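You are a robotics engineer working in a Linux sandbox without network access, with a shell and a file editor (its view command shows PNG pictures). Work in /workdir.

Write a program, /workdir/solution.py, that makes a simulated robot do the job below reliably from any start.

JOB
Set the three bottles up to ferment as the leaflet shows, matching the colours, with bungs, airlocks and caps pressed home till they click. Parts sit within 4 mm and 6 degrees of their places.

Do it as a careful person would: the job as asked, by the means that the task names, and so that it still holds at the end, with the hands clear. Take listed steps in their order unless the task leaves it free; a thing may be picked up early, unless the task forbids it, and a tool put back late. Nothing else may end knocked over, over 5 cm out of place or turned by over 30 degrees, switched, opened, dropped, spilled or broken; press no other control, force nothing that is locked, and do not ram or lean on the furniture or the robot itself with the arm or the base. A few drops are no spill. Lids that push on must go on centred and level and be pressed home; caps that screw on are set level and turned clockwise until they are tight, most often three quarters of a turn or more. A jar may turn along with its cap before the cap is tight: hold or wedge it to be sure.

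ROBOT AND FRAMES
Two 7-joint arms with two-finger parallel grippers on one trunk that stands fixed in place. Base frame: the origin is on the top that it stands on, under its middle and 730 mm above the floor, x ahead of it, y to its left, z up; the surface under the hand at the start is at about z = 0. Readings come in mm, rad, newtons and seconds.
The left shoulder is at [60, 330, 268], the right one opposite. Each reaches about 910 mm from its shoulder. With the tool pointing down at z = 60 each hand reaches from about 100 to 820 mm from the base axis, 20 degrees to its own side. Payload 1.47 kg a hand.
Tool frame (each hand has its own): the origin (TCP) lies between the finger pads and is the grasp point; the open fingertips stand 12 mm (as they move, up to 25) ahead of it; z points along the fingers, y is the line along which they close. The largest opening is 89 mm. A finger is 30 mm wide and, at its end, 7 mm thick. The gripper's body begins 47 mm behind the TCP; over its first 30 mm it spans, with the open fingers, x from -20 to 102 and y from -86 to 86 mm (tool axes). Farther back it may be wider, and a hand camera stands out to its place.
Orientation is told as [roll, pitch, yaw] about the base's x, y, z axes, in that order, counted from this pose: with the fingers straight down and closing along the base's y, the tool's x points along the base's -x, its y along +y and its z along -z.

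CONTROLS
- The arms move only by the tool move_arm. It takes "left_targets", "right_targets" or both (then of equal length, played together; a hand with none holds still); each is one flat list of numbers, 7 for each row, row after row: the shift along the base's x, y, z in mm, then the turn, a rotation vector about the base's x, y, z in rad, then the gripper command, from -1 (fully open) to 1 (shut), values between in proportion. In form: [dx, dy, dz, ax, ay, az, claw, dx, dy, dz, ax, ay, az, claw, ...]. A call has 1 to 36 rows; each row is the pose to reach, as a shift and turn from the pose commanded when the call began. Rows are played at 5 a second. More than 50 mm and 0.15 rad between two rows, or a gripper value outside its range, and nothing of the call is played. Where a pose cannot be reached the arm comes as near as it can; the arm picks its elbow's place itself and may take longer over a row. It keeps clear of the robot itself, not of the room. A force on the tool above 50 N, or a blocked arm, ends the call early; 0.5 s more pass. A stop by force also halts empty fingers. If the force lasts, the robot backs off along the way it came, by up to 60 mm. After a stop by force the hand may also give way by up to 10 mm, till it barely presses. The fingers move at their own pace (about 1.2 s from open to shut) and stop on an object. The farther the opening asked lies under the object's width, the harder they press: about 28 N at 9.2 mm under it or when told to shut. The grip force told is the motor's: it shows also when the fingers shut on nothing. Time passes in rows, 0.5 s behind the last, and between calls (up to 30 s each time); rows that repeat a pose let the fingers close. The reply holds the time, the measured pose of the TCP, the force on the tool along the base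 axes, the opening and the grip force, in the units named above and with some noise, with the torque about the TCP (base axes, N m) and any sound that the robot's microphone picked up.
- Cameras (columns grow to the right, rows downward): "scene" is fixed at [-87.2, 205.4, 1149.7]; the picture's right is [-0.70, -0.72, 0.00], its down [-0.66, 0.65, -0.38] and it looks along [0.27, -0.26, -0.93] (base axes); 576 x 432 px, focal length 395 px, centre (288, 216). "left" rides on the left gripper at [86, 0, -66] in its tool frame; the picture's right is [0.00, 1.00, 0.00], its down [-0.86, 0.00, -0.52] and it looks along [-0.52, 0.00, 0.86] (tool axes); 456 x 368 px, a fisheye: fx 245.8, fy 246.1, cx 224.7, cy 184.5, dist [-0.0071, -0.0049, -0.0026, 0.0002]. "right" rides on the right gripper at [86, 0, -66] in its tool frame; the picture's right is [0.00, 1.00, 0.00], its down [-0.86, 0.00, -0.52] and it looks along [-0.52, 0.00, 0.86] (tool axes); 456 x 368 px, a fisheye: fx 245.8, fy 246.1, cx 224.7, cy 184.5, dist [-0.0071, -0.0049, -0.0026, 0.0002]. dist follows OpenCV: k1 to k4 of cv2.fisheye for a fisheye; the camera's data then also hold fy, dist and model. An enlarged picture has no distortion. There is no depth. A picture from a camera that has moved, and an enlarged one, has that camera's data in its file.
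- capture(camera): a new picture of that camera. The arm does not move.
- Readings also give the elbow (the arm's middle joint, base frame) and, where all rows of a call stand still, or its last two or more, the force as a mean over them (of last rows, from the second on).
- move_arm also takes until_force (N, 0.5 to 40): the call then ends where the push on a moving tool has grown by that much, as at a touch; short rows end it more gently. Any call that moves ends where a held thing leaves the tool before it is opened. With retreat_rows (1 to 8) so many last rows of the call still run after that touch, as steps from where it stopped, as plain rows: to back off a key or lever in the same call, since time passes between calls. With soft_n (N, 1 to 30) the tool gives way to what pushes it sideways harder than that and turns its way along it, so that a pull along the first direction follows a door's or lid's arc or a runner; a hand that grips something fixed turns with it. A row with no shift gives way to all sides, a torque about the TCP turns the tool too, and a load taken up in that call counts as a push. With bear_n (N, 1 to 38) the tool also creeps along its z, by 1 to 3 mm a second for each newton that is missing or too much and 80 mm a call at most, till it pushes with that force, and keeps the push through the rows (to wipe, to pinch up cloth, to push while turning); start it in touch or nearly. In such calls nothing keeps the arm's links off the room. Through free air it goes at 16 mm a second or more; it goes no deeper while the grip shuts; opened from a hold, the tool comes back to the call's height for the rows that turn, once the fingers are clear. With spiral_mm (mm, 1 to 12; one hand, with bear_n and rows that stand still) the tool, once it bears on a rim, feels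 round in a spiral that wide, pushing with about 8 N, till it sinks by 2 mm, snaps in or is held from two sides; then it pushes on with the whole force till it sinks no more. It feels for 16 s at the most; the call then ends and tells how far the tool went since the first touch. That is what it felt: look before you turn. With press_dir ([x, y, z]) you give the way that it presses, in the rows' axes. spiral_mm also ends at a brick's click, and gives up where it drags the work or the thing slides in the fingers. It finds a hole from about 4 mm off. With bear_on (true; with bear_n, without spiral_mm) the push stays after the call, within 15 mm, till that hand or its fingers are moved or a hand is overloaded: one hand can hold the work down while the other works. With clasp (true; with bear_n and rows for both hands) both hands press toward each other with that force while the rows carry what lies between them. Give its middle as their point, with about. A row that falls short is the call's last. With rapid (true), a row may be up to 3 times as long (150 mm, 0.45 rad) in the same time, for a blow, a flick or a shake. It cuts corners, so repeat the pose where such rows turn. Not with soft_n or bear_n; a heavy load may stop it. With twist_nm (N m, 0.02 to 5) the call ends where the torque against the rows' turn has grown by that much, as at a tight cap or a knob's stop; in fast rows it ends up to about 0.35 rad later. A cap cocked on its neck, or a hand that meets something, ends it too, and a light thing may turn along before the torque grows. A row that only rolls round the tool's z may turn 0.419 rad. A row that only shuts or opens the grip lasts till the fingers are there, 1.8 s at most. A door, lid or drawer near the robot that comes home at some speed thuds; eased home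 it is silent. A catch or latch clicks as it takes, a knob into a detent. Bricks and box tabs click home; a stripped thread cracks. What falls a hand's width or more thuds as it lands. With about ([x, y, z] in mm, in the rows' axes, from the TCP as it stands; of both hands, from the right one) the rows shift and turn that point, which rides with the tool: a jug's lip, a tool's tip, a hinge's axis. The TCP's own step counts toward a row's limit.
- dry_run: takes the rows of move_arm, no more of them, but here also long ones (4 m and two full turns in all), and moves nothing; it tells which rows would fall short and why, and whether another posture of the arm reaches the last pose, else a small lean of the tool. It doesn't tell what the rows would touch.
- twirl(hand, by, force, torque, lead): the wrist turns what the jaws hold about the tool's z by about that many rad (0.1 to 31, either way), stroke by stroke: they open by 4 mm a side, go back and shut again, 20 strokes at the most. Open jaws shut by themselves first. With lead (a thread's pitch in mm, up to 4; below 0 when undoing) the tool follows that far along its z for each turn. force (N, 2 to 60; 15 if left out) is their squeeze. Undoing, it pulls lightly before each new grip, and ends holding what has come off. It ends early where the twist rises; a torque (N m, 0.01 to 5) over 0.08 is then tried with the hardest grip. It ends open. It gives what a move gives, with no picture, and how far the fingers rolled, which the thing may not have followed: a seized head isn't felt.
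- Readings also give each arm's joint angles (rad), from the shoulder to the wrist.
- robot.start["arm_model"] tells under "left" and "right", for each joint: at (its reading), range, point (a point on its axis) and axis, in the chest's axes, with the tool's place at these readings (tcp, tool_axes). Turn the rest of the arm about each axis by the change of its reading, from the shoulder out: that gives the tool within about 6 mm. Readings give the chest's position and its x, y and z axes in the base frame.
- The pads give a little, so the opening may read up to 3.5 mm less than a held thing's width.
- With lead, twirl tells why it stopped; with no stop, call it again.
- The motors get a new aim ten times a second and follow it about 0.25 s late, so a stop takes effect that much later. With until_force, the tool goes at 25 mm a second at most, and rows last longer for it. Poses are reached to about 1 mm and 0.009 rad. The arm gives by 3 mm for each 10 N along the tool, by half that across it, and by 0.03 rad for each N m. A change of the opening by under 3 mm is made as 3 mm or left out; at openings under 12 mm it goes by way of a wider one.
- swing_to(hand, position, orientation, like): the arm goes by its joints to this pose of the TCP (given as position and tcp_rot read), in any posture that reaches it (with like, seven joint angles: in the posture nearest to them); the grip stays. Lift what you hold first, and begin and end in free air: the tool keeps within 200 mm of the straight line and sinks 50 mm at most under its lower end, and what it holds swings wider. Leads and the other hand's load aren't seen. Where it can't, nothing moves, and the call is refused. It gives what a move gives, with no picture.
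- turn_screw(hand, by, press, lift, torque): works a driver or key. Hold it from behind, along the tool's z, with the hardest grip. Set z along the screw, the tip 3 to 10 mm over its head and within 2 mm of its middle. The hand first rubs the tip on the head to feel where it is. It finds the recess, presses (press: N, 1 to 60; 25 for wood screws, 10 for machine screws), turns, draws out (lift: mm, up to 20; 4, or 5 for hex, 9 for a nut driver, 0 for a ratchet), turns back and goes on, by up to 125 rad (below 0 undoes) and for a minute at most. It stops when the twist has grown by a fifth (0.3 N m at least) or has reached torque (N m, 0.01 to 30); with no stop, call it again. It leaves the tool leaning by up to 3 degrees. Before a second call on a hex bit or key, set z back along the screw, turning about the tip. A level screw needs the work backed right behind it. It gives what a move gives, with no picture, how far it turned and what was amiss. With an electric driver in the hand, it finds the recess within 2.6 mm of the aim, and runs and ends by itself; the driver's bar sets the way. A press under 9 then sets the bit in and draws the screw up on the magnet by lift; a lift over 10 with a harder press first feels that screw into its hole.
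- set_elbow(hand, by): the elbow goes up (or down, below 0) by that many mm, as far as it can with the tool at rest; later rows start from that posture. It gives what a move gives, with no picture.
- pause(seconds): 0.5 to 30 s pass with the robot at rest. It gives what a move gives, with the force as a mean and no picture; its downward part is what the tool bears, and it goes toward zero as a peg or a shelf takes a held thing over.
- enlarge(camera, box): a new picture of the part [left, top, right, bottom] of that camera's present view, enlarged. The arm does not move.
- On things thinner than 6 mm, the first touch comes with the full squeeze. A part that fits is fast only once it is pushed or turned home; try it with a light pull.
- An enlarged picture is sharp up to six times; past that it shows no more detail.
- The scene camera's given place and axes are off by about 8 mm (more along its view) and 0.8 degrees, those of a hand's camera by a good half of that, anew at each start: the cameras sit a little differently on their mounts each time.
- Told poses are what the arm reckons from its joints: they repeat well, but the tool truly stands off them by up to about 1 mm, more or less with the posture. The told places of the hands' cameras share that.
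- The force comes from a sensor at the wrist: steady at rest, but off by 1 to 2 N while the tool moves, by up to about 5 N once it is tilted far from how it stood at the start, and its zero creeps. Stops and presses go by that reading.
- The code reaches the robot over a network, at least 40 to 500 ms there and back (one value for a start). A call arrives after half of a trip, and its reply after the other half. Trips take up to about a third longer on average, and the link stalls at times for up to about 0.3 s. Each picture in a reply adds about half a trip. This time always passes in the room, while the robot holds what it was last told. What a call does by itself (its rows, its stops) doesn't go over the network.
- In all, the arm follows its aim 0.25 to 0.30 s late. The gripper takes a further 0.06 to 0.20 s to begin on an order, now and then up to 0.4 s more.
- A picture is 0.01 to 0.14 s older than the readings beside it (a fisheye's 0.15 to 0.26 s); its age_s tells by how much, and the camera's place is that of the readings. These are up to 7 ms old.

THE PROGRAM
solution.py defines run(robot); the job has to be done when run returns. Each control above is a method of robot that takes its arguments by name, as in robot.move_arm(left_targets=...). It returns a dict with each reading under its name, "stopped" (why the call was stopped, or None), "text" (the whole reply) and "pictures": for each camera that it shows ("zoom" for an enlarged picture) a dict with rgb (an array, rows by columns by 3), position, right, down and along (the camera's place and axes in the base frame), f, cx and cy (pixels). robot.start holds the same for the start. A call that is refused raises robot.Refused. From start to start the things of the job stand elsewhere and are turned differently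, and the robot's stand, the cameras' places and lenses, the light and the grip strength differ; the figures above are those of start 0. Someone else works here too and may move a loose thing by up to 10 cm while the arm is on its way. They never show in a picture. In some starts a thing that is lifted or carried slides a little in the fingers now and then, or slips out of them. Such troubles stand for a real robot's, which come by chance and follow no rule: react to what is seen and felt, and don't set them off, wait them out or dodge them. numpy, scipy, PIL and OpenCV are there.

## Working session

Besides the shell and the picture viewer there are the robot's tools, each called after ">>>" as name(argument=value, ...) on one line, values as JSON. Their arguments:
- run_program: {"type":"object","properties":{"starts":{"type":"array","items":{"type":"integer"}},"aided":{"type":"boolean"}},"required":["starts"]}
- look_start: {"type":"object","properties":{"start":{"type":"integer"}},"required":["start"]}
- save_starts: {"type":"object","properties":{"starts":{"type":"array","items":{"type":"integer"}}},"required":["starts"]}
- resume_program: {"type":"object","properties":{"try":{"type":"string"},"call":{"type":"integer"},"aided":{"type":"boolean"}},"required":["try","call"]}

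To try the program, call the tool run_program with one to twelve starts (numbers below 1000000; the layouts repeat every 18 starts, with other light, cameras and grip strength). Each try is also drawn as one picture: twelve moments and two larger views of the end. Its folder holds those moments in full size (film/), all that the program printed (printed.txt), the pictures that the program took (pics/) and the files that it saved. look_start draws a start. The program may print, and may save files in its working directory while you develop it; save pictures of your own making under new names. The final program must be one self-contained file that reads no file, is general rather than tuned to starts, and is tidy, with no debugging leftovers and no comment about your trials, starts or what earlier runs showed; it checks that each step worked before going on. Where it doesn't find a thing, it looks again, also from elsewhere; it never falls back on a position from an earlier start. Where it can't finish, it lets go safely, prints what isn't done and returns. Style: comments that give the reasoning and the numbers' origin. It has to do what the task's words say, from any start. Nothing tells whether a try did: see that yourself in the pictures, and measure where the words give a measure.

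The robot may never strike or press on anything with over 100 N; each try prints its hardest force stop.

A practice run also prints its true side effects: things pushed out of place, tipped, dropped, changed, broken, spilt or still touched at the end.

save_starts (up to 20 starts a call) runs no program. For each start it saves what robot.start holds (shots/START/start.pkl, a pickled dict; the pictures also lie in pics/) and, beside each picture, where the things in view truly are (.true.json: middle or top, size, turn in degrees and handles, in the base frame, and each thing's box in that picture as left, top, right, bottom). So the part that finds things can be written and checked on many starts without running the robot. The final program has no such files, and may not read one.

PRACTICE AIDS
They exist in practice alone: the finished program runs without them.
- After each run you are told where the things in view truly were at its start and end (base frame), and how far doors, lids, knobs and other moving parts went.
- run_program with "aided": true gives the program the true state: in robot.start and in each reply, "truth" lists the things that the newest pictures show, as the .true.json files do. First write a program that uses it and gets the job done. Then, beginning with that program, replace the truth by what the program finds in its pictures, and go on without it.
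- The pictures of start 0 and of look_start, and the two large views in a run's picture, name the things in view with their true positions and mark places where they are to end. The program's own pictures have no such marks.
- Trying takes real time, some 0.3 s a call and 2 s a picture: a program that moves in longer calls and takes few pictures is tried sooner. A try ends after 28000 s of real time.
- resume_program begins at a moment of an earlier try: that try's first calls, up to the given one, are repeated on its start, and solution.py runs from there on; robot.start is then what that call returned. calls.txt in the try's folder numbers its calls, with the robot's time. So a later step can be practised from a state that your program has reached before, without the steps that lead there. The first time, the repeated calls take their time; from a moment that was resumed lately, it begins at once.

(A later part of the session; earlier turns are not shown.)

```bash
cd /workdir && md5sum solution.py solution_v4.py && wc -l solution.py && ls
```

```text
fe25d7293c547162f4f0d9bfa5a9e4bb  solution.py
fe25d7293c547162f4f0d9bfa5a9e4bb  solution_v4.py
2415 solution.py
__pycache__
build.py
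cam0.py
cmp.py
col0.py
dl.py
e1.py
e10.py
e11.py
e12.py
e13.py
e2.py
e3.py
e4.py
e5.py
e6.py
e7.py
e8.py
e9.py
ed.py
exp.py
fit0.py
kin0.py
lib0.py
m1.py
mont.py
mounts.pkl
o1.txt
o2.txt
ovl.py
p1.py
p2.py
p3.py
p4.py
pics
prog.py
runs
shots
show.sh
shw.py
solution.py
solution_v3.py
solution_v4.py
src
src_v1
src_v2
src_v3
start0
stl.py
sup.py
sv.py
t1.py
t10.py
t11.py
t12.py
t13.py
t14.py
t15.py
t16.py
t17.py
t18.py
t19.py
t2.py
t20.py
t21.py
t22.py
t23.py
t24.py
t25.py
t26.py
t27.py
t28.py
t29.py
t3.py
t30.py
t31.py
t32.py
t33.py
t34.py
t35.py
t36.py
t37.py
t38.py
t39.py
t4.py
t40.py
t41.py
t42.py
t43.py
t44.py
t45.py
t46.py
t47.py
t48.py
t49.py
t5.py
t50.py
t51.py
t52.py
t53.py
t54.py
t55.py
t6.py
t7.py
t8.py
t9.py
tail_a.py
tail_b.py
tail_col.py
tail_dev.py
tail_dry.py
tail_exp.py
tail_open.py
tail_stop.py
tw.py
v
v.png
```

>>> run_program(starts=[459,460,461,466,472])

```text
start 459: the program ran to its end; ended at 958 s after 603 calls; force stops 0; side effects: none; picture: runs/041_start459/film.png
truly, at the start (base frame, mm): plum wine bottle middle [219.0, 620.0, 75.0], turned 156.0 degrees; airlock float middle [141.0, -26.0, 24.0], turned 132.0 degrees; cider bottle middle [272.0, 419.0, 75.0], turned -92.0 degrees; airlock float middle [428.0, 252.0, 24.0], turned -15.0 degrees; gooseberry wine bottle middle [171.0, 514.0, 75.0], turned 12.0 degrees; airlock float middle [83.0, 45.0, 24.0], turned -7.0 degrees; thermometer middle [280.0, -275.0, 84.0], turned -90.0 degrees; purple bung middle [431.0, 371.0, 15.0], turned 179.0 degrees; airlock middle [336.0, 204.0, 34.0], turned -6.0 degrees; dust cap middle [418.0, 156.0, 8.0], turned -119.0 degrees; yellow bung middle [521.0, 174.0, 15.0], turned -70.0 degrees; airlock middle [219.0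, -99.0, 16.0], turned -21.0 degrees; dust cap middle [84.0, -189.0, 8.0], turned -50.0 degrees; green bung middle [175.0, 246.0, 15.0], turned -154.0 degrees; airlock middle [359.0, -113.0, 16.0], turned 2.0 degrees; dust cap middle [412.0, -108.0, 8.0], turned -30.0 degrees
truly, at the end (base frame, mm): plum wine bottle middle [290.0, 256.0, 93.0], turned 154.0 degrees; airlock float middle [291.0, 150.0, 213.0], turned 127.0 degrees; cider bottle middle [290.0, 150.0, 93.0], turned -167.0 degrees; airlock float middle [292.0, 256.0, 213.0], turned 15.0 degrees; gooseberry wine bottle middle [291.0, 46.0, 93.0], turned -105.0 degrees; airlock float middle [290.0, 44.0, 213.0], turned -37.0 degrees; thermometer middle [290.0, -20.0, 90.0], turned 135.0 degrees; purple bung middle [290.0, 256.0, 169.0], turned -166.0 degrees; airlock middle [290.0, 256.0, 201.0], turned 49.0 degrees; dust cap middle [291.0, 46.0, 238.0], turned -164.0 degrees; yellow bung middle [290.0, 150.0, 169.0], turned -40.0 degrees; airlock middle [291.0, 46.0, 201.0], turned 27.0 degrees; dust cap middle [290.0, 256.0, 238.0], turned -20.0 degrees; green bung middle [291.0, 46.0, 169.0], turned -93.0 degrees; airlock middle [290.0, 150.0, 201.0], turned -117.0 degrees; dust cap middle [290.0, 150.0, 238.0], turned 45.0 degrees
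taking the airlock aside
taking the plum bottle to the purple ring
taking the cider bottle to the yellow ring
taking the gooseberry bottle to the green ring
taking the yellow bung to the yellow ring
taking the purple bung to the purple ring
taking the green bung to the green ring
taking the airlock to the purple ring
taking the airlock to the yellow ring
taking the airlock aside
taking the airlock to the green ring
taking the airlock to the green ring
taking the float to the yellow ring
taking the float to the purple ring
taking the float to the green ring
taking the cap to the green ring
taking the cap to the yellow ring
taking the cap to the purple ring
taking the thermometer to the socket
done

start 460: the program ran to its end; ended at 1137 s after 741 calls; force stops 0; side effects: none; picture: runs/041_start460/film.png
truly, at the start (base frame, mm): plum wine bottle middle [484.0, 314.0, 75.0], turned 108.0 degrees; airlock float middle [476.0, -23.0, 24.0], turned 20.0 degrees; cider bottle middle [289.0, 403.0, 75.0], turned 167.0 degrees; airlock float middle [266.0, 206.0, 24.0], turned -145.0 degrees; gooseberry wine bottle middle [616.0, 310.0, 75.0], turned -109.0 degrees; airlock float middle [227.0, 295.0, 24.0], turned -18.0 degrees; thermometer middle [319.0, -222.0, 84.0], turned -91.0 degrees; purple bung middle [220.0, 508.0, 15.0], turned -129.0 degrees; airlock middle [237.0, 129.0, 16.0], turned 37.0 degrees; dust cap middle [177.0, -248.0, 8.0], turned -118.0 degrees; yellow bung middle [173.0, 248.0, 15.0], turned 67.0 degrees; airlock middle [300.0, 58.0, 16.0], turned 145.0 degrees; dust cap middle [491.0, 136.0, 8.0], turned -26.0 degrees; green bung middle [344.0, 531.0, 15.0], turned -135.0 degrees; airlock middle [325.0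, -277.0, 16.0], turned -137.0 degrees; dust cap middle [206.0, 8.0, 8.0], turned 7.0 degrees
truly, at the end (base frame, mm): plum wine bottle middle [391.0, 305.0, 93.0], turned 108.0 degrees; airlock float middle [392.0, 305.0, 213.0], turned 93.0 degrees; cider bottle middle [390.0, 200.0, 93.0], turned 77.0 degrees; airlock float middle [389.0, 94.0, 213.0], turned 110.0 degrees; gooseberry wine bottle middle [389.0, 95.0, 93.0], turned -105.0 degrees; airlock float middle [390.0, 201.0, 213.0], turned -61.0 degrees; thermometer middle [390.0, 30.0, 90.0], turned -167.0 degrees; purple bung middle [391.0, 305.0, 169.0], turned -174.0 degrees; airlock middle [390.0, 200.0, 201.0], turned -160.0 degrees; dust cap middle [390.0, 200.0, 238.0], turned -133.0 degrees; yellow bung middle [390.0, 200.0, 169.0], turned 67.0 degrees; airlock middle [391.0, 305.0, 201.0], turned -100.0 degrees; dust cap middle [391.0, 305.0, 238.0], turned 34.0 degrees; green bung middle [389.0, 95.0, 169.0], turned 101.0 degrees; airlock middle [389.0, 95.0, 201.0], turned -12.0 degrees; dust cap middle [389.0, 95.0, 238.0], turned -63.0 degrees
taking the plum bottle to the purple ring
taking the gooseberry bottle to the green ring
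taking the cider bottle to the yellow ring
taking the green bung to the green ring
the green bung is not where it was
taking the green bung to the green ring
taking the purple bung to the purple ring
taking the yellow bung to the yellow ring
taking the airlock to the green ring
taking the airlock aside
taking the airlock to the purple ring
taking the airlock aside
taking the airlock to the yellow ring
the airlock is not where it was
taking the airlock aside
taking the airlock to the yellow ring
taking the float to the purple ring
taking the float to the green ring
taking the float to the yellow ring
taking the cap to the green ring
taking the cap to the purple ring
taking the cap to the yellow ring
taking the thermometer to the socket
done

start 461: the program ran to its end; ended at 1029 s after 547 calls; force stops 0; side effects: none; picture: runs/041_start461/film.png
truly, at the start (base frame, mm): plum wine bottle middle [403.0, 338.0, 75.0], turned 167.0 degrees; airlock float middle [243.0, -1.0, 24.0], turned -93.0 degrees; cider bottle middle [180.0, 391.0, 75.0], turned -97.0 degrees; airlock float middle [593.0, 35.0, 24.0], turned -72.0 degrees; gooseberry wine bottle middle [65.0, 218.0, 75.0], turned -121.0 degrees; airlock float middle [313.0, -171.0, 24.0], turned 56.0 degrees; thermometer middle [500.0, -319.0, 84.0], turned -81.0 degrees; purple bung middle [296.0, 251.0, 15.0], turned 105.0 degrees; airlock middle [333.0, -411.0, 16.0], turned -126.0 degrees; dust cap middle [581.0, 108.0, 8.0], turned 72.0 degrees; yellow bung middle [191.0, 137.0, 15.0], turned -16.0 degrees; airlock middle [170.0, -81.0, 16.0], turned -81.0 degrees; dust cap middle [127.0, -40.0, 8.0], turned -8.0 degrees; green bung middle [305.0, 160.0, 15.0], turned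 -172.0 degrees; airlock middle [422.0, -217.0, 16.0], turned 77.0 degrees; dust cap middle [270.0, -234.0, 8.0], turned 167.0 degrees
truly, at the end (base frame, mm): plum wine bottle middle [391.0, 205.0, 93.0], turned 166.0 degrees; airlock float middle [391.0, 98.0, 213.0], turned -31.0 degrees; cider bottle middle [390.0, 100.0, 93.0], turned -112.0 degrees; airlock float middle [390.0, -5.0, 213.0], turned -163.0 degrees; gooseberry wine bottle middle [390.0, -5.0, 93.0], turned -17.0 degrees; airlock float middle [392.0, 206.0, 213.0], turned 73.0 degrees; thermometer middle [390.0, -70.0, 90.0], turned -80.0 degrees; purple bung middle [391.0, 205.0, 169.0], turned 75.0 degrees; airlock middle [390.0, 100.0, 201.0], turned -132.0 degrees; dust cap middle [390.0, -5.0, 238.0], turned 78.0 degrees; yellow bung middle [390.0, 100.0, 169.0], turned -45.0 degrees; airlock middle [390.0, -5.0, 201.0], turned -44.0 degrees; dust cap middle [391.0, 205.0, 238.0], turned 52.0 degrees; green bung middle [390.0, -5.0, 169.0], turned -7.0 degrees; airlock middle [391.0, 205.0, 201.0], turned 61.0 degrees; dust cap middle [390.0, 100.0, 238.0], turned 167.0 degrees
taking the plum bottle to the purple ring
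taking the cider bottle to the yellow ring
taking the gooseberry bottle to the green ring
taking the yellow bung to the yellow ring
taking the green bung to the green ring
taking the purple bung to the purple ring
taking the airlock to the yellow ring
taking the airlock to the purple ring
taking the airlock aside
taking the airlock to the green ring
taking the float to the purple ring
taking the float to the yellow ring
taking the float to the green ring
taking the cap to the green ring
taking the cap to the yellow ring
taking the cap to the purple ring
taking the thermometer to the socket
done

start 466: the program ran to its end; ended at 891 s after 599 calls; force stops 0; side effects: none; picture: runs/041_start466/film.png
truly, at the start (base frame, mm): plum wine bottle middle [412.0, 351.0, 75.0], turned 128.0 degrees; airlock float middle [269.0, -171.0, 24.0], turned -70.0 degrees; cider bottle middle [156.0, 213.0, 75.0], turned 153.0 degrees; airlock float middle [478.0, 61.0, 24.0], turned -133.0 degrees; gooseberry wine bottle middle [226.0, 325.0, 75.0], turned -83.0 degrees; airlock float middle [252.0, -27.0, 24.0], turned 115.0 degrees; thermometer middle [398.0, -467.0, 84.0], turned -62.0 degrees; purple bung middle [234.0, 160.0, 15.0], turned -179.0 degrees; airlock middle [172.0, 4.0, 16.0], turned -159.0 degrees; dust cap middle [191.0, -202.0, 8.0], turned 94.0 degrees; yellow bung middle [470.0, 256.0, 15.0], turned -153.0 degrees; airlock middle [134.0, -140.0, 16.0], turned -67.0 degrees; dust cap middle [479.0, -390.0, 8.0], turned 47.0 degrees; green bung middle [478.0, 182.0, 15.0], turned 71.0 degrees; airlock middle [401.0, -336.0, 19.0], turned 58.0 degrees; dust cap middle [205.0, -95.0, 8.0], turned 86.0 degrees
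truly, at the end (base frame, mm): plum wine bottle middle [391.0, 105.0, 93.0], turned 128.0 degrees; airlock float middle [391.0, -104.0, 213.0], turned 111.0 degrees; cider bottle middle [390.0, -1.0, 93.0], turned 77.0 degrees; airlock float middle [391.0, -2.0, 213.0], turned -178.0 degrees; gooseberry wine bottle middle [390.0, -106.0, 93.0], turned 127.0 degrees; airlock float middle [391.0, 106.0, 213.0], turned 131.0 degrees; thermometer middle [389.0, -171.0, 90.0], turned -137.0 degrees; purple bung middle [391.0, 105.0, 169.0], turned -179.0 degrees; airlock middle [390.0, -1.0, 201.0], turned 167.0 degrees; dust cap middle [391.0, 105.0, 238.0], turned 95.0 degrees; yellow bung middle [390.0, -1.0, 169.0], turned 176.0 degrees; airlock middle [391.0, 105.0, 201.0], turned 70.0 degrees; dust cap middle [390.0, -1.0, 238.0], turned 90.0 degrees; green bung middle [390.0, -106.0, 169.0], turned -63.0 degrees; airlock middle [390.0, -106.0, 201.0], turned 23.0 degrees; dust cap middle [390.0, -106.0, 238.0], turned -5.0 degrees
taking the plum bottle to the purple ring
taking the gooseberry bottle to the green ring
taking the cider bottle to the yellow ring
taking the yellow bung to the yellow ring
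taking the green bung to the green ring
taking the purple bung to the purple ring
taking the airlock to the green ring
taking the airlock to the yellow ring
taking the airlock aside
taking the airlock to the purple ring
taking the float to the purple ring
taking the float to the green ring
taking the float to the yellow ring
taking the cap to the yellow ring
taking the cap to the green ring
taking the cap to the purple ring
taking the thermometer to the socket
done

start 472: the program ran to its end; ended at 981 s after 602 calls; force stops 0; side effects: none; picture: runs/041_start472/film.png
truly, at the start (base frame, mm): plum wine bottle middle [190.0, 403.0, 75.0], turned 1.0 degrees; airlock float middle [49.0, 101.0, 24.0], turned -137.0 degrees; cider bottle middle [464.0, 193.0, 75.0], turned 132.0 degrees; airlock float middle [161.0, 124.0, 24.0], turned 58.0 degrees; gooseberry wine bottle middle [406.0, 87.0, 75.0], turned 43.0 degrees; airlock float middle [177.0, -316.0, 24.0], turned 162.0 degrees; thermometer middle [320.0, -430.0, 84.0], turned -86.0 degrees; purple bung middle [114.0, 209.0, 15.0], turned -46.0 degrees; airlock middle [394.0, -27.0, 16.0], turned -12.0 degrees; dust cap middle [77.0, -216.0, 8.0], turned 125.0 degrees; yellow bung middle [107.0, 35.0, 15.0], turned 23.0 degrees; airlock middle [149.0, -236.0, 16.0], turned -38.0 degrees; dust cap middle [222.0, -456.0, 8.0], turned -68.0 degrees; green bung middle [183.0, 38.0, 15.0], turned -97.0 degrees; airlock middle [427.0, -397.0, 16.0], turned -176.0 degrees; dust cap middle [395.0, -295.0, 8.0], turned -169.0 degrees
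truly, at the end (base frame, mm): plum wine bottle middle [290.0, 106.0, 93.0], turned -14.0 degrees; airlock float middle [289.0, 1.0, 213.0], turned -170.0 degrees; cider bottle middle [290.0, -1.0, 93.0], turned 133.0 degrees; airlock float middle [292.0, 105.0, 213.0], turned 32.0 degrees; gooseberry wine bottle middle [290.0, -106.0, 93.0], turned 28.0 degrees; airlock float middle [290.0, -105.0, 213.0], turned 148.0 degrees; thermometer middle [290.0, -170.0, 90.0], turned -130.0 degrees; purple bung middle [290.0, 106.0, 169.0], turned -121.0 degrees; airlock middle [290.0, 106.0, 201.0], turned 80.0 degrees; dust cap middle [290.0, -106.0, 238.0], turned 35.0 degrees; yellow bung middle [290.0, -1.0, 169.0], turned 35.0 degrees; airlock middle [290.0, -106.0, 201.0], turned 168.0 degrees; dust cap middle [290.0, -1.0, 238.0], turned -21.0 degrees; green bung middle [290.0, -106.0, 169.0], turned -159.0 degrees; airlock middle [290.0, -1.0, 201.0], turned -112.0 degrees; dust cap middle [290.0, 106.0, 238.0], turned -34.0 degrees
taking the gooseberry bottle to the green ring
taking the cider bottle to the yellow ring
taking the plum bottle to the purple ring
taking the green bung to the green ring
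taking the yellow bung to the yellow ring
taking the purple bung to the purple ring
taking the airlock to the purple ring
taking the airlock to the green ring
taking the airlock aside
taking the airlock aside
taking the airlock to the yellow ring
taking the float to the purple ring
taking the float to the yellow ring
taking the float to the green ring
taking the cap to the purple ring
taking the cap to the yellow ring
taking the cap to the green ring
taking the thermometer to the socket
done
```

View /workdir/runs/041_start459/film.png

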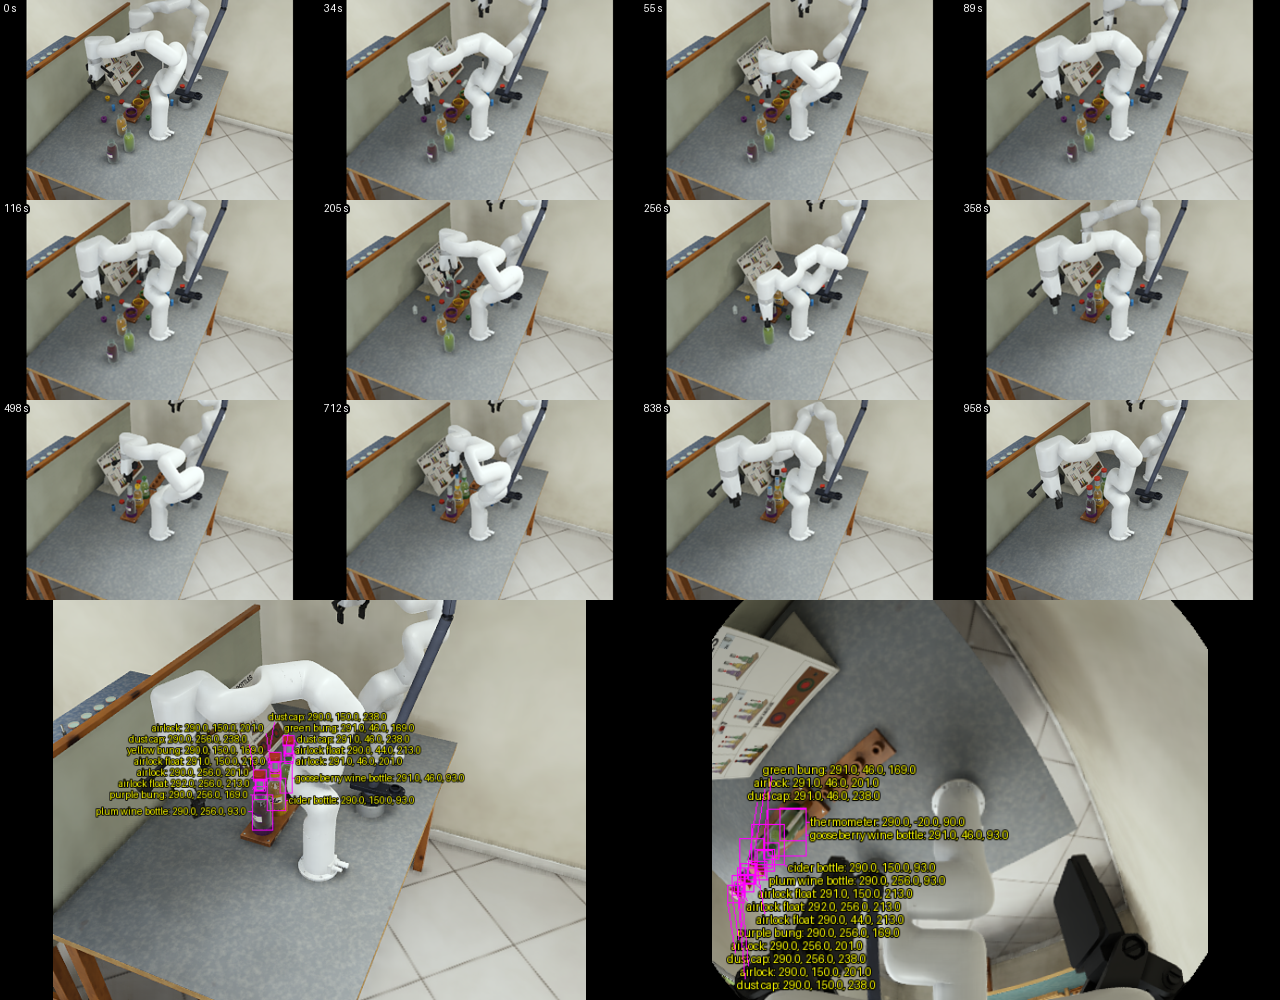

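View /workdir/runs/041_start460/film.png

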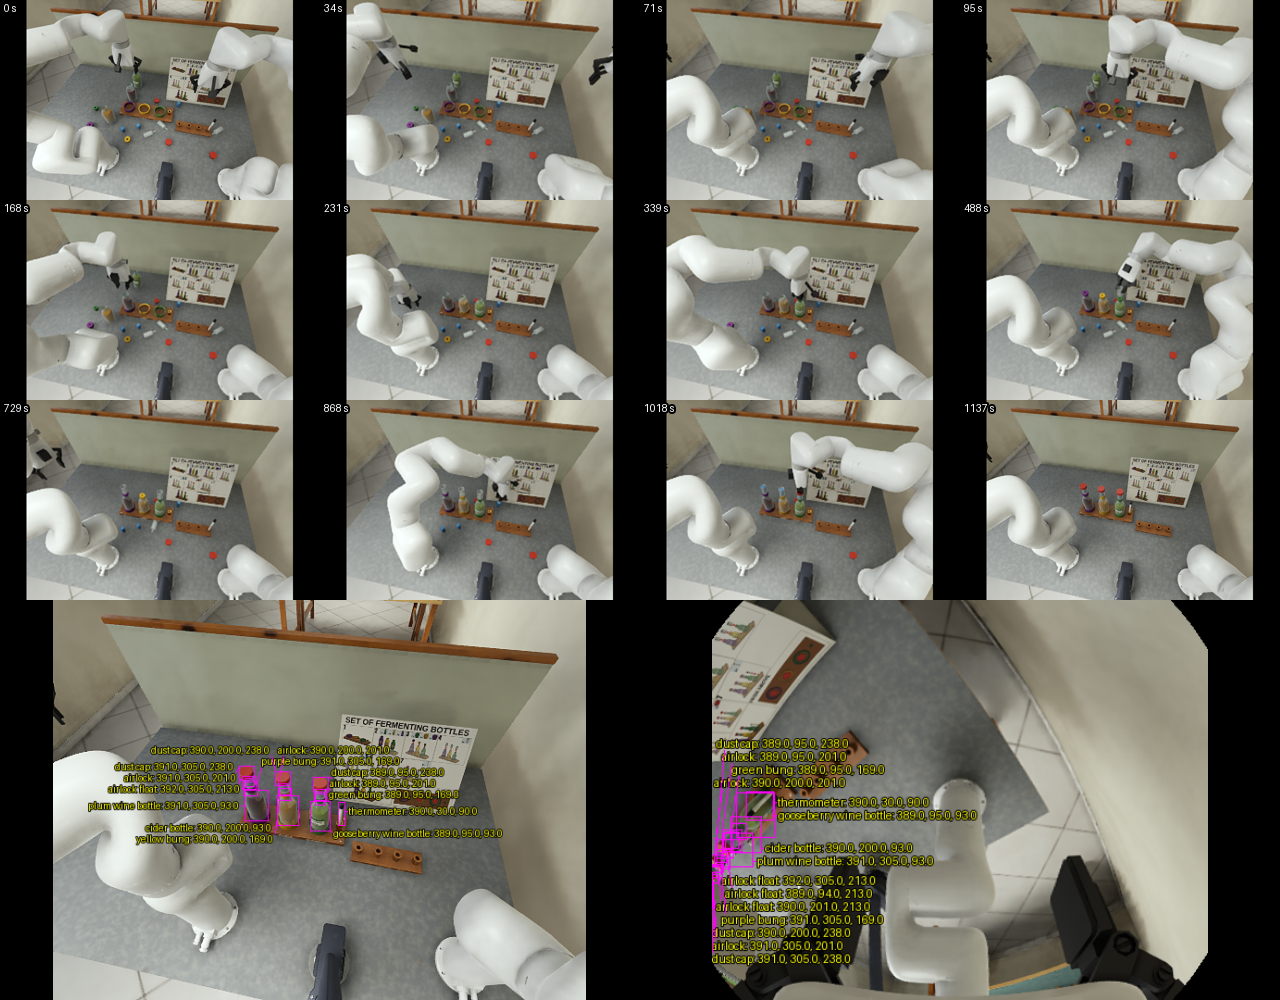

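View /workdir/runs/041_start461/film.png

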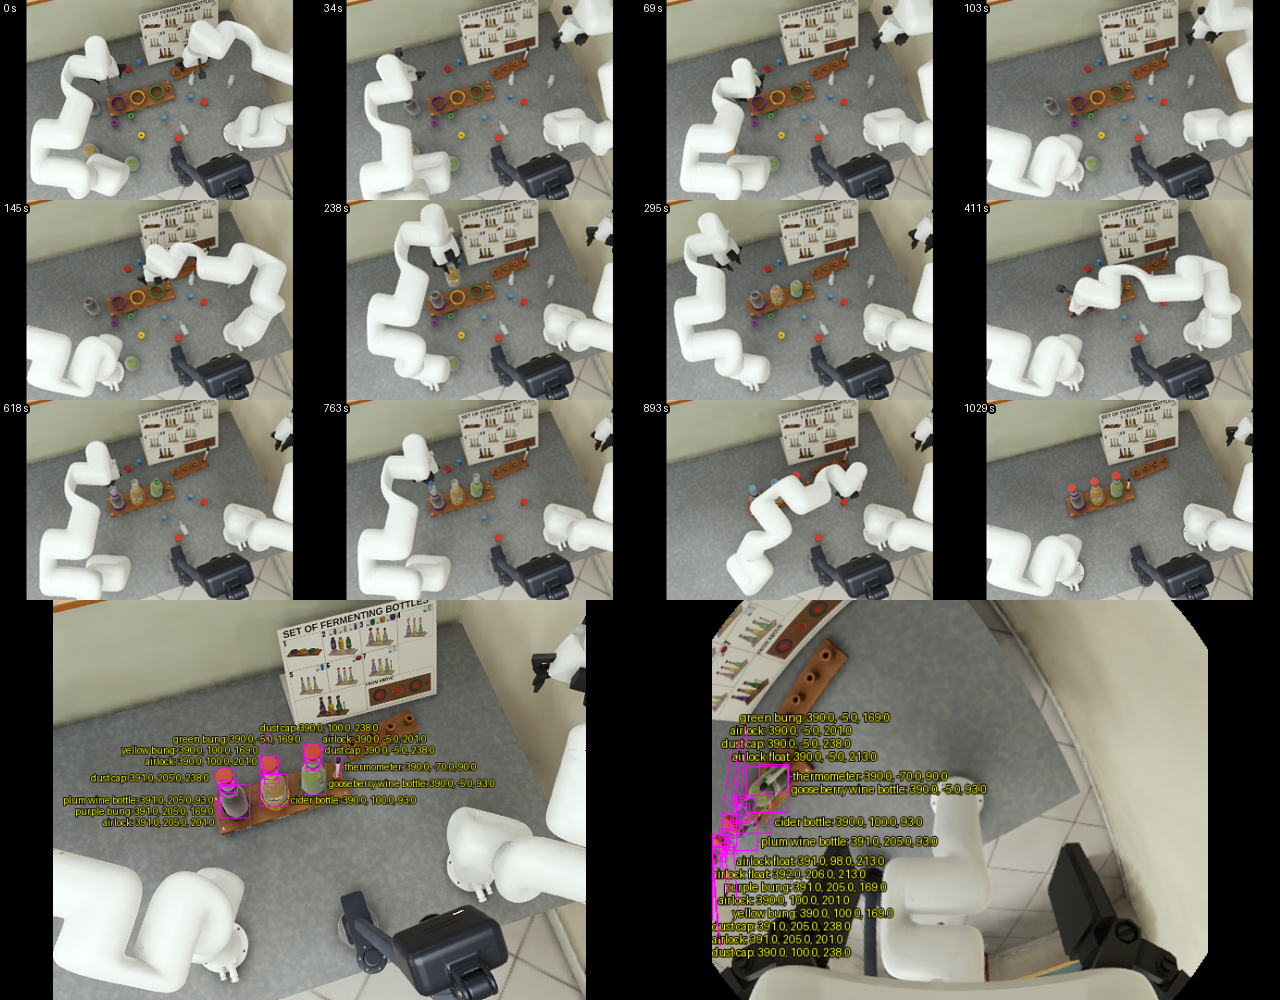

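View /workdir/runs/041_start466/film.png

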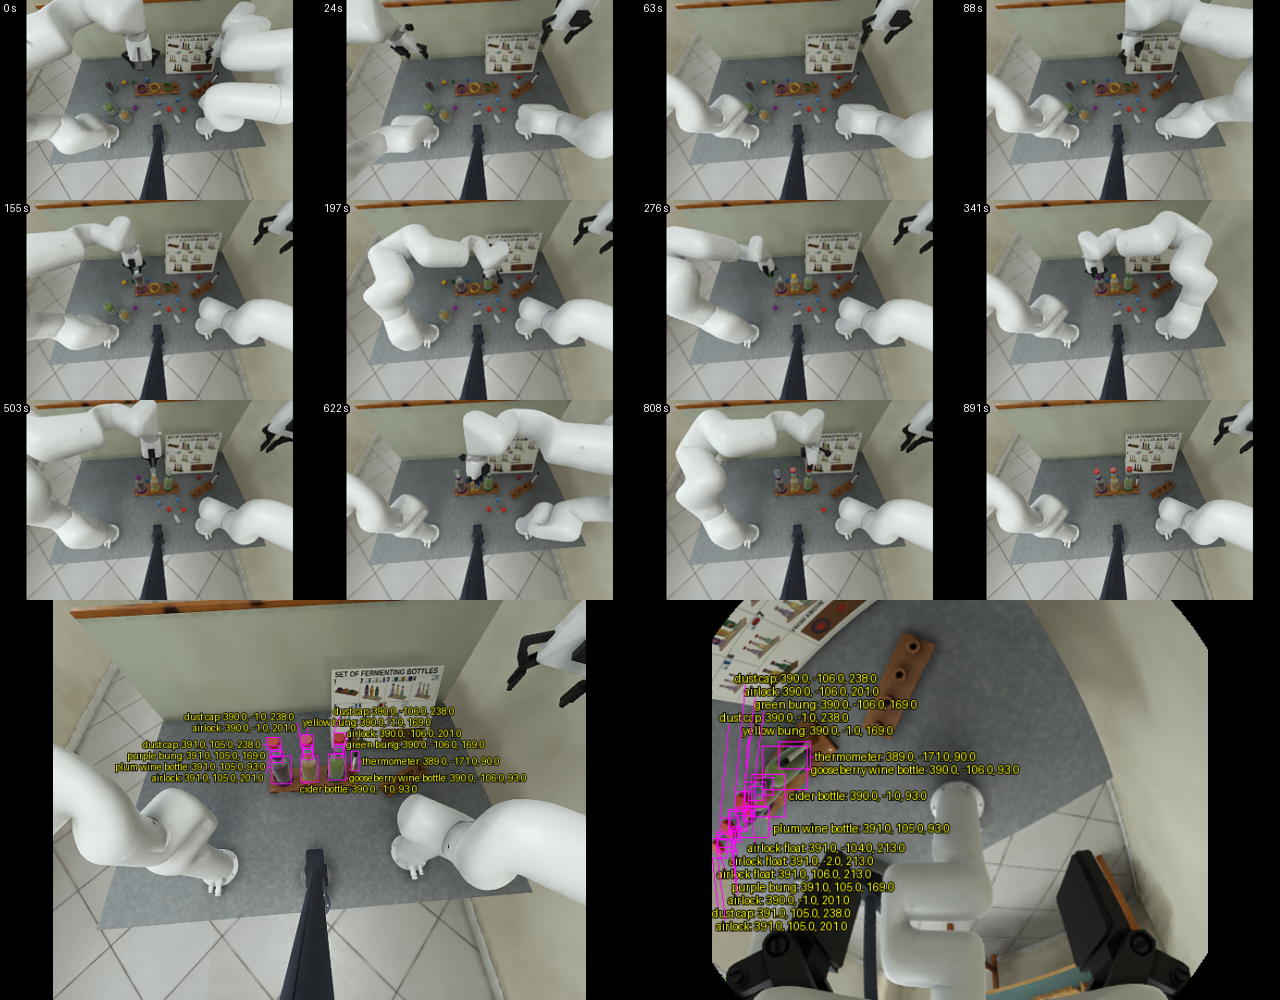

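View /workdir/runs/041_start472/film.png

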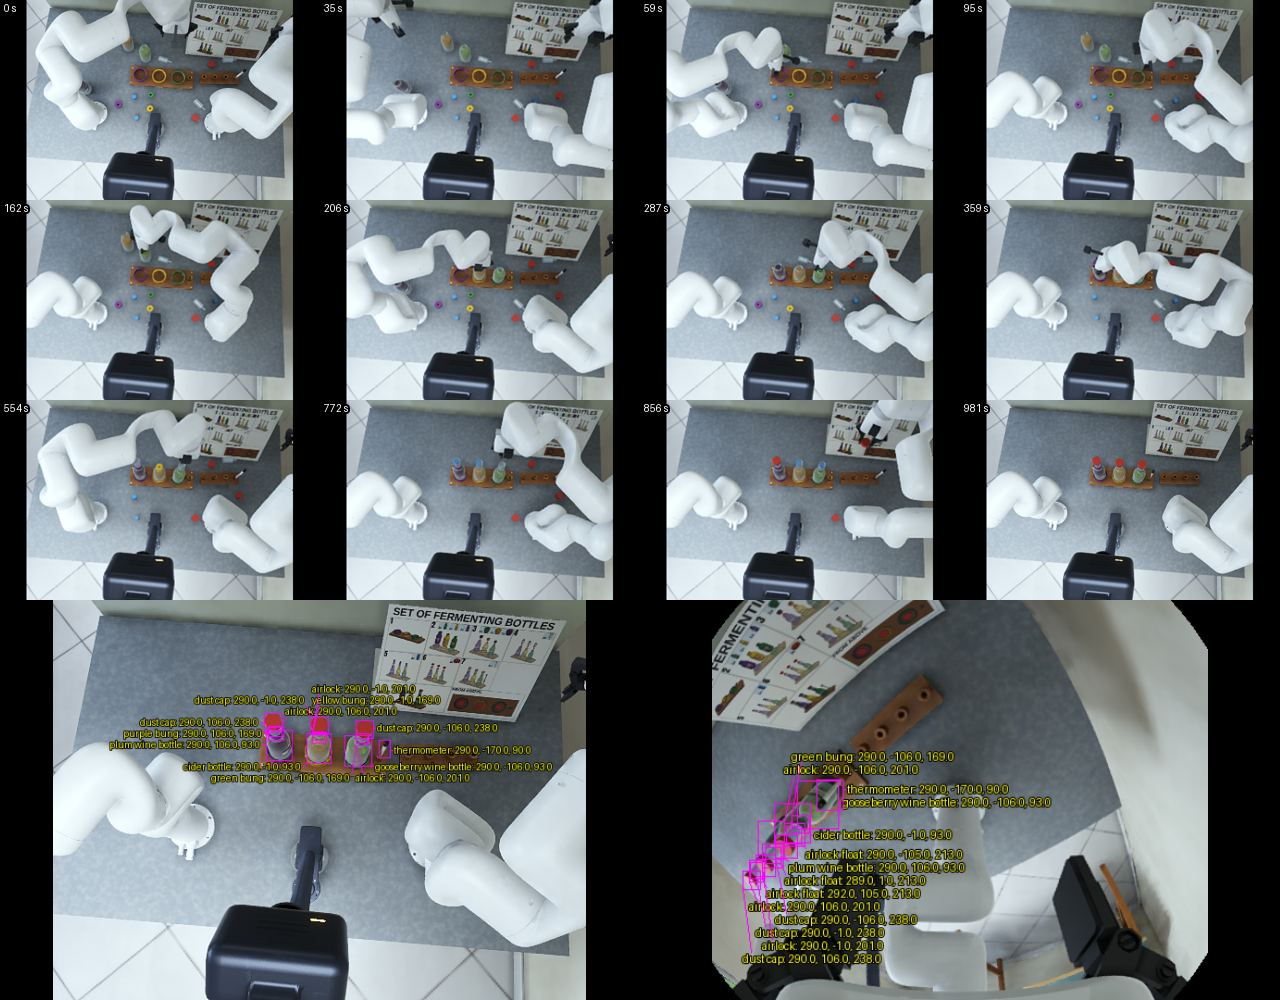

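```bash
cd /workdir && for d in runs/040_* runs/041_*; do echo "== $d"; ls $d | tr '\n' ' '; echo; grep -v '^taking' $d/printed.txt; done; echo; cat runs/040_start455/printed.txt; echo; cat runs/040_start457/printed.txt
```

```text
== runs/040_start452
calls.txt film film.png pics printed.txt solution.py 
the fingers met something beside the airlock
done
== runs/040_start453
calls.txt film film.png pics printed.txt solution.py 
done
== runs/040_start454
calls.txt film film.png pics printed.txt solution.py 
done
== runs/040_start455
calls.txt film film.png pics printed.txt solution.py 
stopped in row 5 (left hand): the held thing left the tool
stopped in row 4 (left hand): the held thing left the tool
done
== runs/040_start457
calls.txt film film.png pics printed.txt solution.py 
stopped in row 5 (left hand): the held thing left the tool
the right arm fell short of a pose
the airlock is not where it was
the airlock is not in its place
stopped in row 5 (left hand): the held thing left the tool
done
== runs/041_start459
calls.txt film film.png pics printed.txt solution.py 
done
== runs/041_start460
calls.txt film film.png pics printed.txt solution.py 
the green bung is not where it was
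the airlock is not where it was
done
== runs/041_start461
calls.txt film film.png pics printed.txt solution.py 
done
== runs/041_start466
calls.txt film film.png pics printed.txt solution.py 
done
== runs/041_start472
calls.txt film film.png pics printed.txt solution.py 
done

taking the cider bottle to the yellow ring
taking the plum bottle to the purple ring
stopped in row 5 (left hand): the held thing left the tool
taking the gooseberry bottle to the green ring
taking the plum bottle aside
stopped in row 4 (left hand): the held thing left the tool
taking the plum bottle aside
taking the plum bottle to the purple ring
taking the yellow bung to the yellow ring
taking the green bung to the green ring
taking the purple bung to the purple ring
taking the airlock to the green ring
taking the airlock to the purple ring
taking the airlock aside
taking the airlock to the yellow ring
taking the float to the purple ring
taking the float to the green ring
taking the float to the yellow ring
taking the cap to the yellow ring
taking the cap to the purple ring
taking the cap to the green ring
taking the thermometer to the socket
done

taking the airlock aside
taking the plum bottle to the purple ring
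taking the gooseberry bottle to the green ring
taking the cider bottle to the yellow ring
taking the green bung to the green ring
taking the yellow bung to the yellow ring
taking the purple bung to the purple ring
taking the airlock to the purple ring
stopped in row 5 (left hand): the held thing left the tool
taking the airlock to the purple ring
taking the airlock to the green ring
the right arm fell short of a pose
taking the airlock aside
taking the airlock to the green ring
taking the airlock aside
taking the airlock to the yellow ring
the airlock is not where it was
taking the airlock to the yellow ring
the airlock is not in its place
taking the airlock to the yellow ring
stopped in row 5 (left hand): the held thing left the tool
taking the airlock to the yellow ring
taking the float to the yellow ring
taking the float to the green ring
taking the float to the purple ring
taking the cap to the green ring
taking the cap to the purple ring
taking the cap to the yellow ring
taking the thermometer to the socket
done
```

View /workdir/runs/040_start455/film.png

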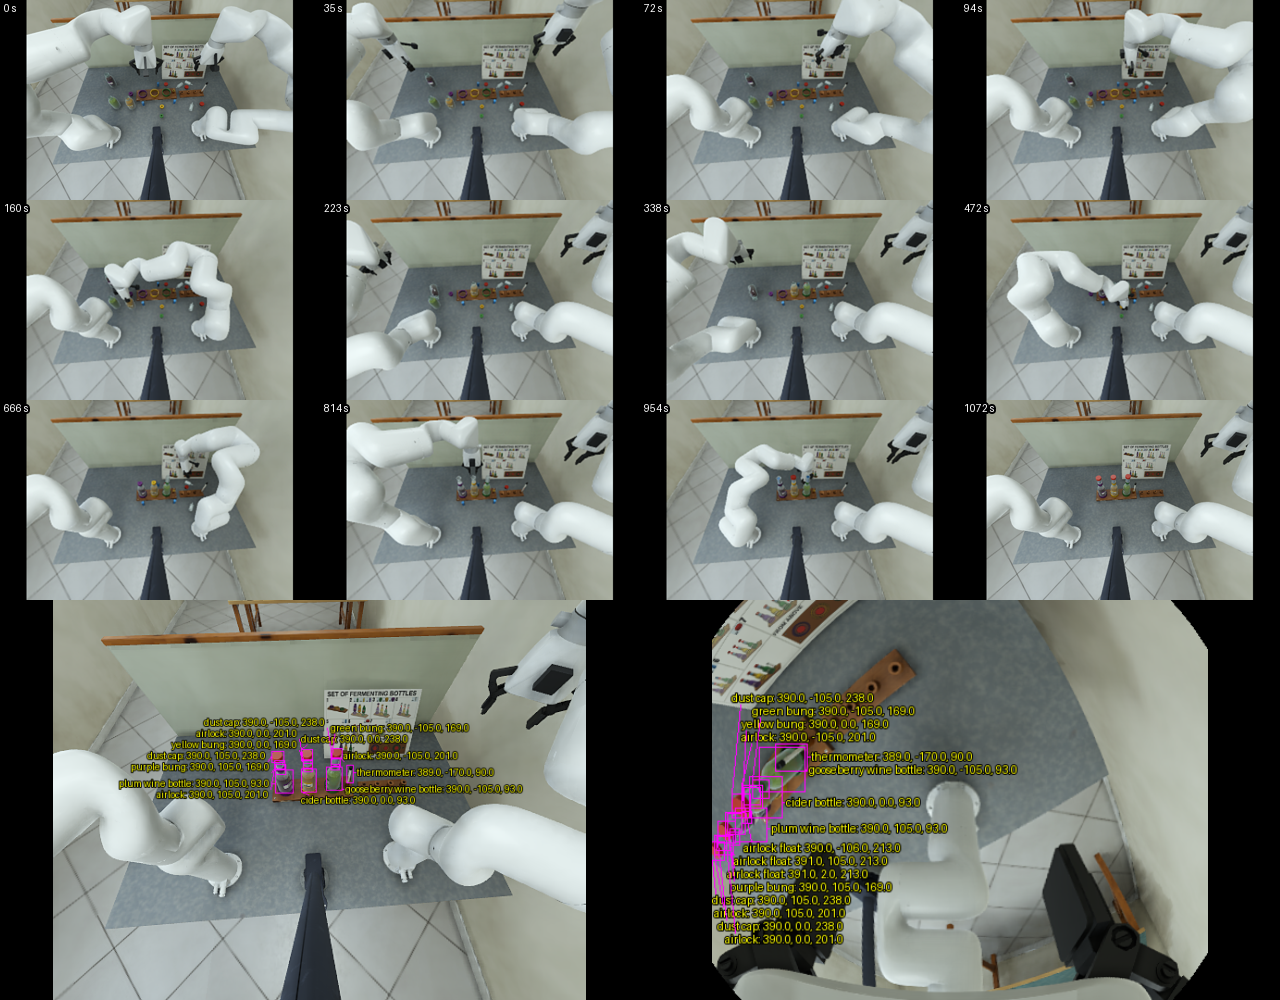

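View /workdir/runs/040_start457/film.png

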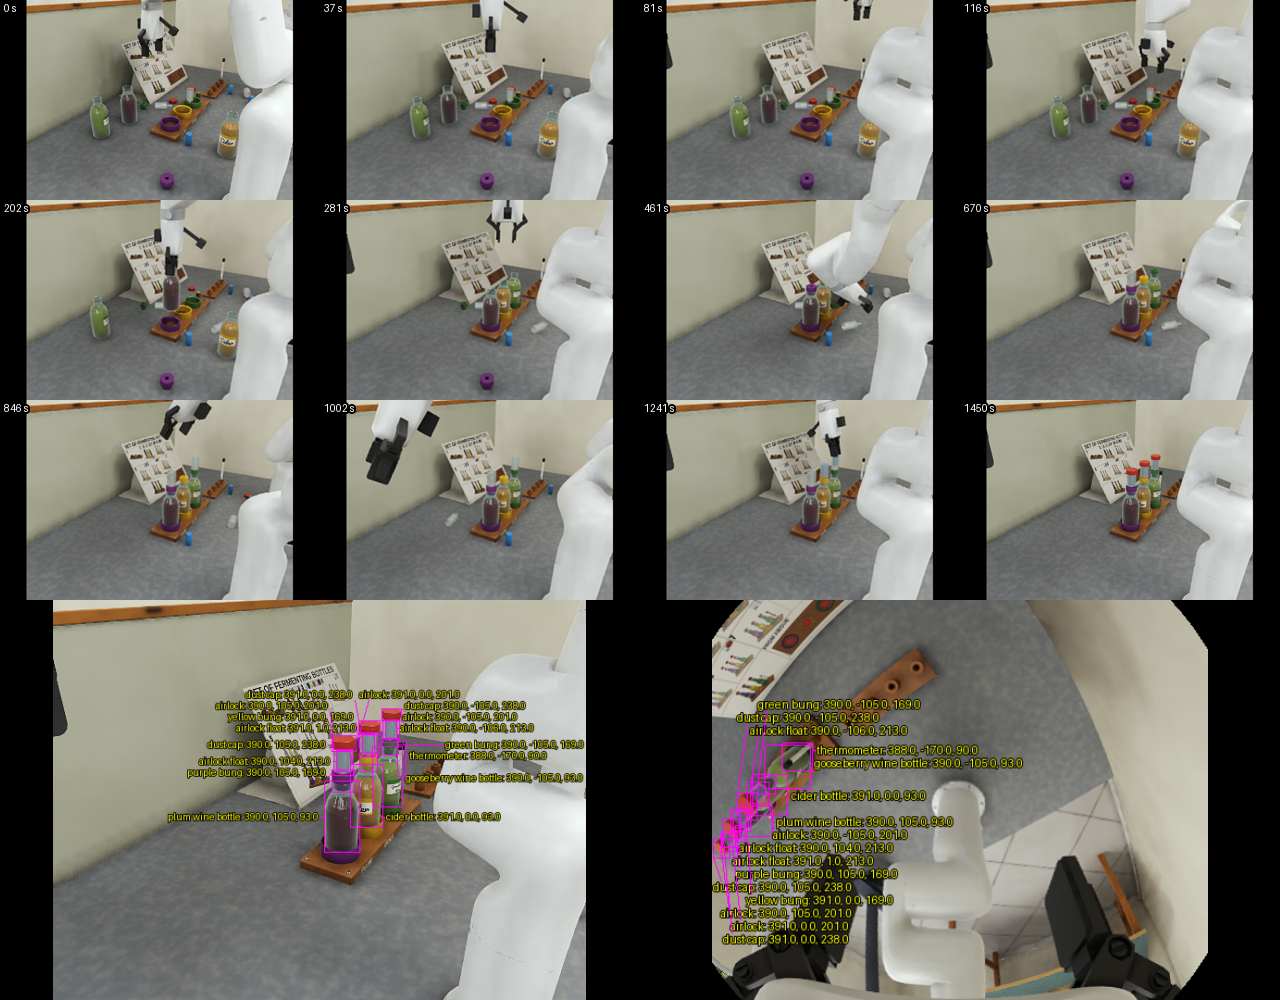

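```bash
cd /workdir && head -5 runs/040_start455/calls.txt | cut -c1-250; grep -n -i -E "left the tool|thud" runs/040_start45[57]/calls.txt | cut -c1-300; for d in runs/040_* runs/041_*; do echo -n "$d clicks: "; grep -c -i click $d/calls.txt; md5sum $d/solution.py; done; grep -n -E "open\(|truth|\.pkl|imwrite|\.save\(|np\.load|debug|TODO" solution.py; sed -n 1,60p solution.py
```

```text
1 0.8 s move_arm
2 1.7 s move_arm
3 5.4 s swing_to
4 8.9 s swing_to
5 9.8 s move_arm
runs/040_start452 clicks: 0
fe25d7293c547162f4f0d9bfa5a9e4bb  runs/040_start452/solution.py
runs/040_start453 clicks: 0
fe25d7293c547162f4f0d9bfa5a9e4bb  runs/040_start453/solution.py
runs/040_start454 clicks: 0
fe25d7293c547162f4f0d9bfa5a9e4bb  runs/040_start454/solution.py
runs/040_start455 clicks: 0
fe25d7293c547162f4f0d9bfa5a9e4bb  runs/040_start455/solution.py
runs/040_start457 clicks: 0
fe25d7293c547162f4f0d9bfa5a9e4bb  runs/040_start457/solution.py
runs/041_start459 clicks: 0
fe25d7293c547162f4f0d9bfa5a9e4bb  runs/041_start459/solution.py
runs/041_start460 clicks: 0
fe25d7293c547162f4f0d9bfa5a9e4bb  runs/041_start460/solution.py
runs/041_start461 clicks: 0
fe25d7293c547162f4f0d9bfa5a9e4bb  runs/041_start461/solution.py
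runs/041_start466 clicks: 0
fe25d7293c547162f4f0d9bfa5a9e4bb  runs/041_start466/solution.py
runs/041_start472 clicks: 0
fe25d7293c547162f4f0d9bfa5a9e4bb  runs/041_start472/solution.py
"""Set three bottles up to ferment, in the leaflet's order.

The hand cameras survey the top and are calibrated on the tray's rings. Every part is a
solid of revolution, so it is found by its colour in several views and then measured by
fitting its outline. Each part is picked with a grasp that a clearance model allows,
measured again in the fingers together with its seat, lowered till it touches, and, if it
is a push fit, pressed with the fingertips till it clicks.

Lengths are in mm, forces in N, angles in rad unless degrees are named. Sizes of things
were measured in enlarged pictures; sizes of the hand come from its description and from
pictures that one hand took of the other.
"""
from contextlib import suppress
from dataclasses import dataclass, field, replace
from functools import cached_property, lru_cache
from itertools import combinations, permutations, product

import cv2
import numpy as np
from scipy.spatial.transform import Rotation

UP = np.array([0.0, 0.0, 1.0])
DEGREE = np.pi / 180


class Mishap(Exception):
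    """A step did not work; the top has to be looked at again before going on."""


class Blocked(Mishap):
    """An arm could not go where it was to go; nothing on the top has changed."""


# ---------------------------------------------------------------------------- geometry

def length(v):
    return np.sqrt(np.einsum("...i,...i", v, v))


def unit(v):
    return v / np.maximum(length(v), 1e-9)[..., None]


def wrap(angle):
    return (angle + np.pi) % (2 * np.pi) - np.pi


def turn(vector):
    """The rotation matrix of a rotation vector."""
    return Rotation.from_rotvec(vector).as_matrix()


def turn_between(a, b):
    """The rotation vector that takes the axes a to the axes b."""
    return Rotation.from_matrix(b @ np.swapaxes(a, -1, -2)).as_rotvec()


def angle_between(a, b):
    return np.arccos(np.clip(np.sum(a * b, axis=-1), -1, 1))
```

```bash
cd /workdir && ls runs/040_start455/film runs/040_start457/film && python3 -c "
from PIL import Image
import glob
f=sorted(glob.glob('runs/040_start455/film/*.png')+glob.glob('runs/040_start455/film/*.jpg'))
ims=[Image.open(f[i]).convert('RGB') for i in (3,5,6)]
w,h=ims[0].size
print(w,h)
o=Image.new('RGB',(1500,500))
for k,im in enumerate(ims):
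    o.paste(im.crop((int(w*.22),int(h*.33),int(w*.22)+int(h*.28),int(h*.61))).resize((500,500),Image.LANCZOS),(500*k,0))
o.save('v/slip455.png')
"
```

```text
runs/040_start455/film:
00_0s.png
01_35s.png
02_72s.png
03_94s.png
04_160s.png
05_223s.png
06_338s.png
07_472s.png
08_666s.png
09_814s.png
10_954s.png
11_1072s.png

runs/040_start457/film:
00_0s.png
01_37s.png
02_81s.png
03_116s.png
04_202s.png
05_281s.png
06_461s.png
07_670s.png
08_846s.png
09_1002s.png
10_1241s.png
11_1450s.png
640 400
```

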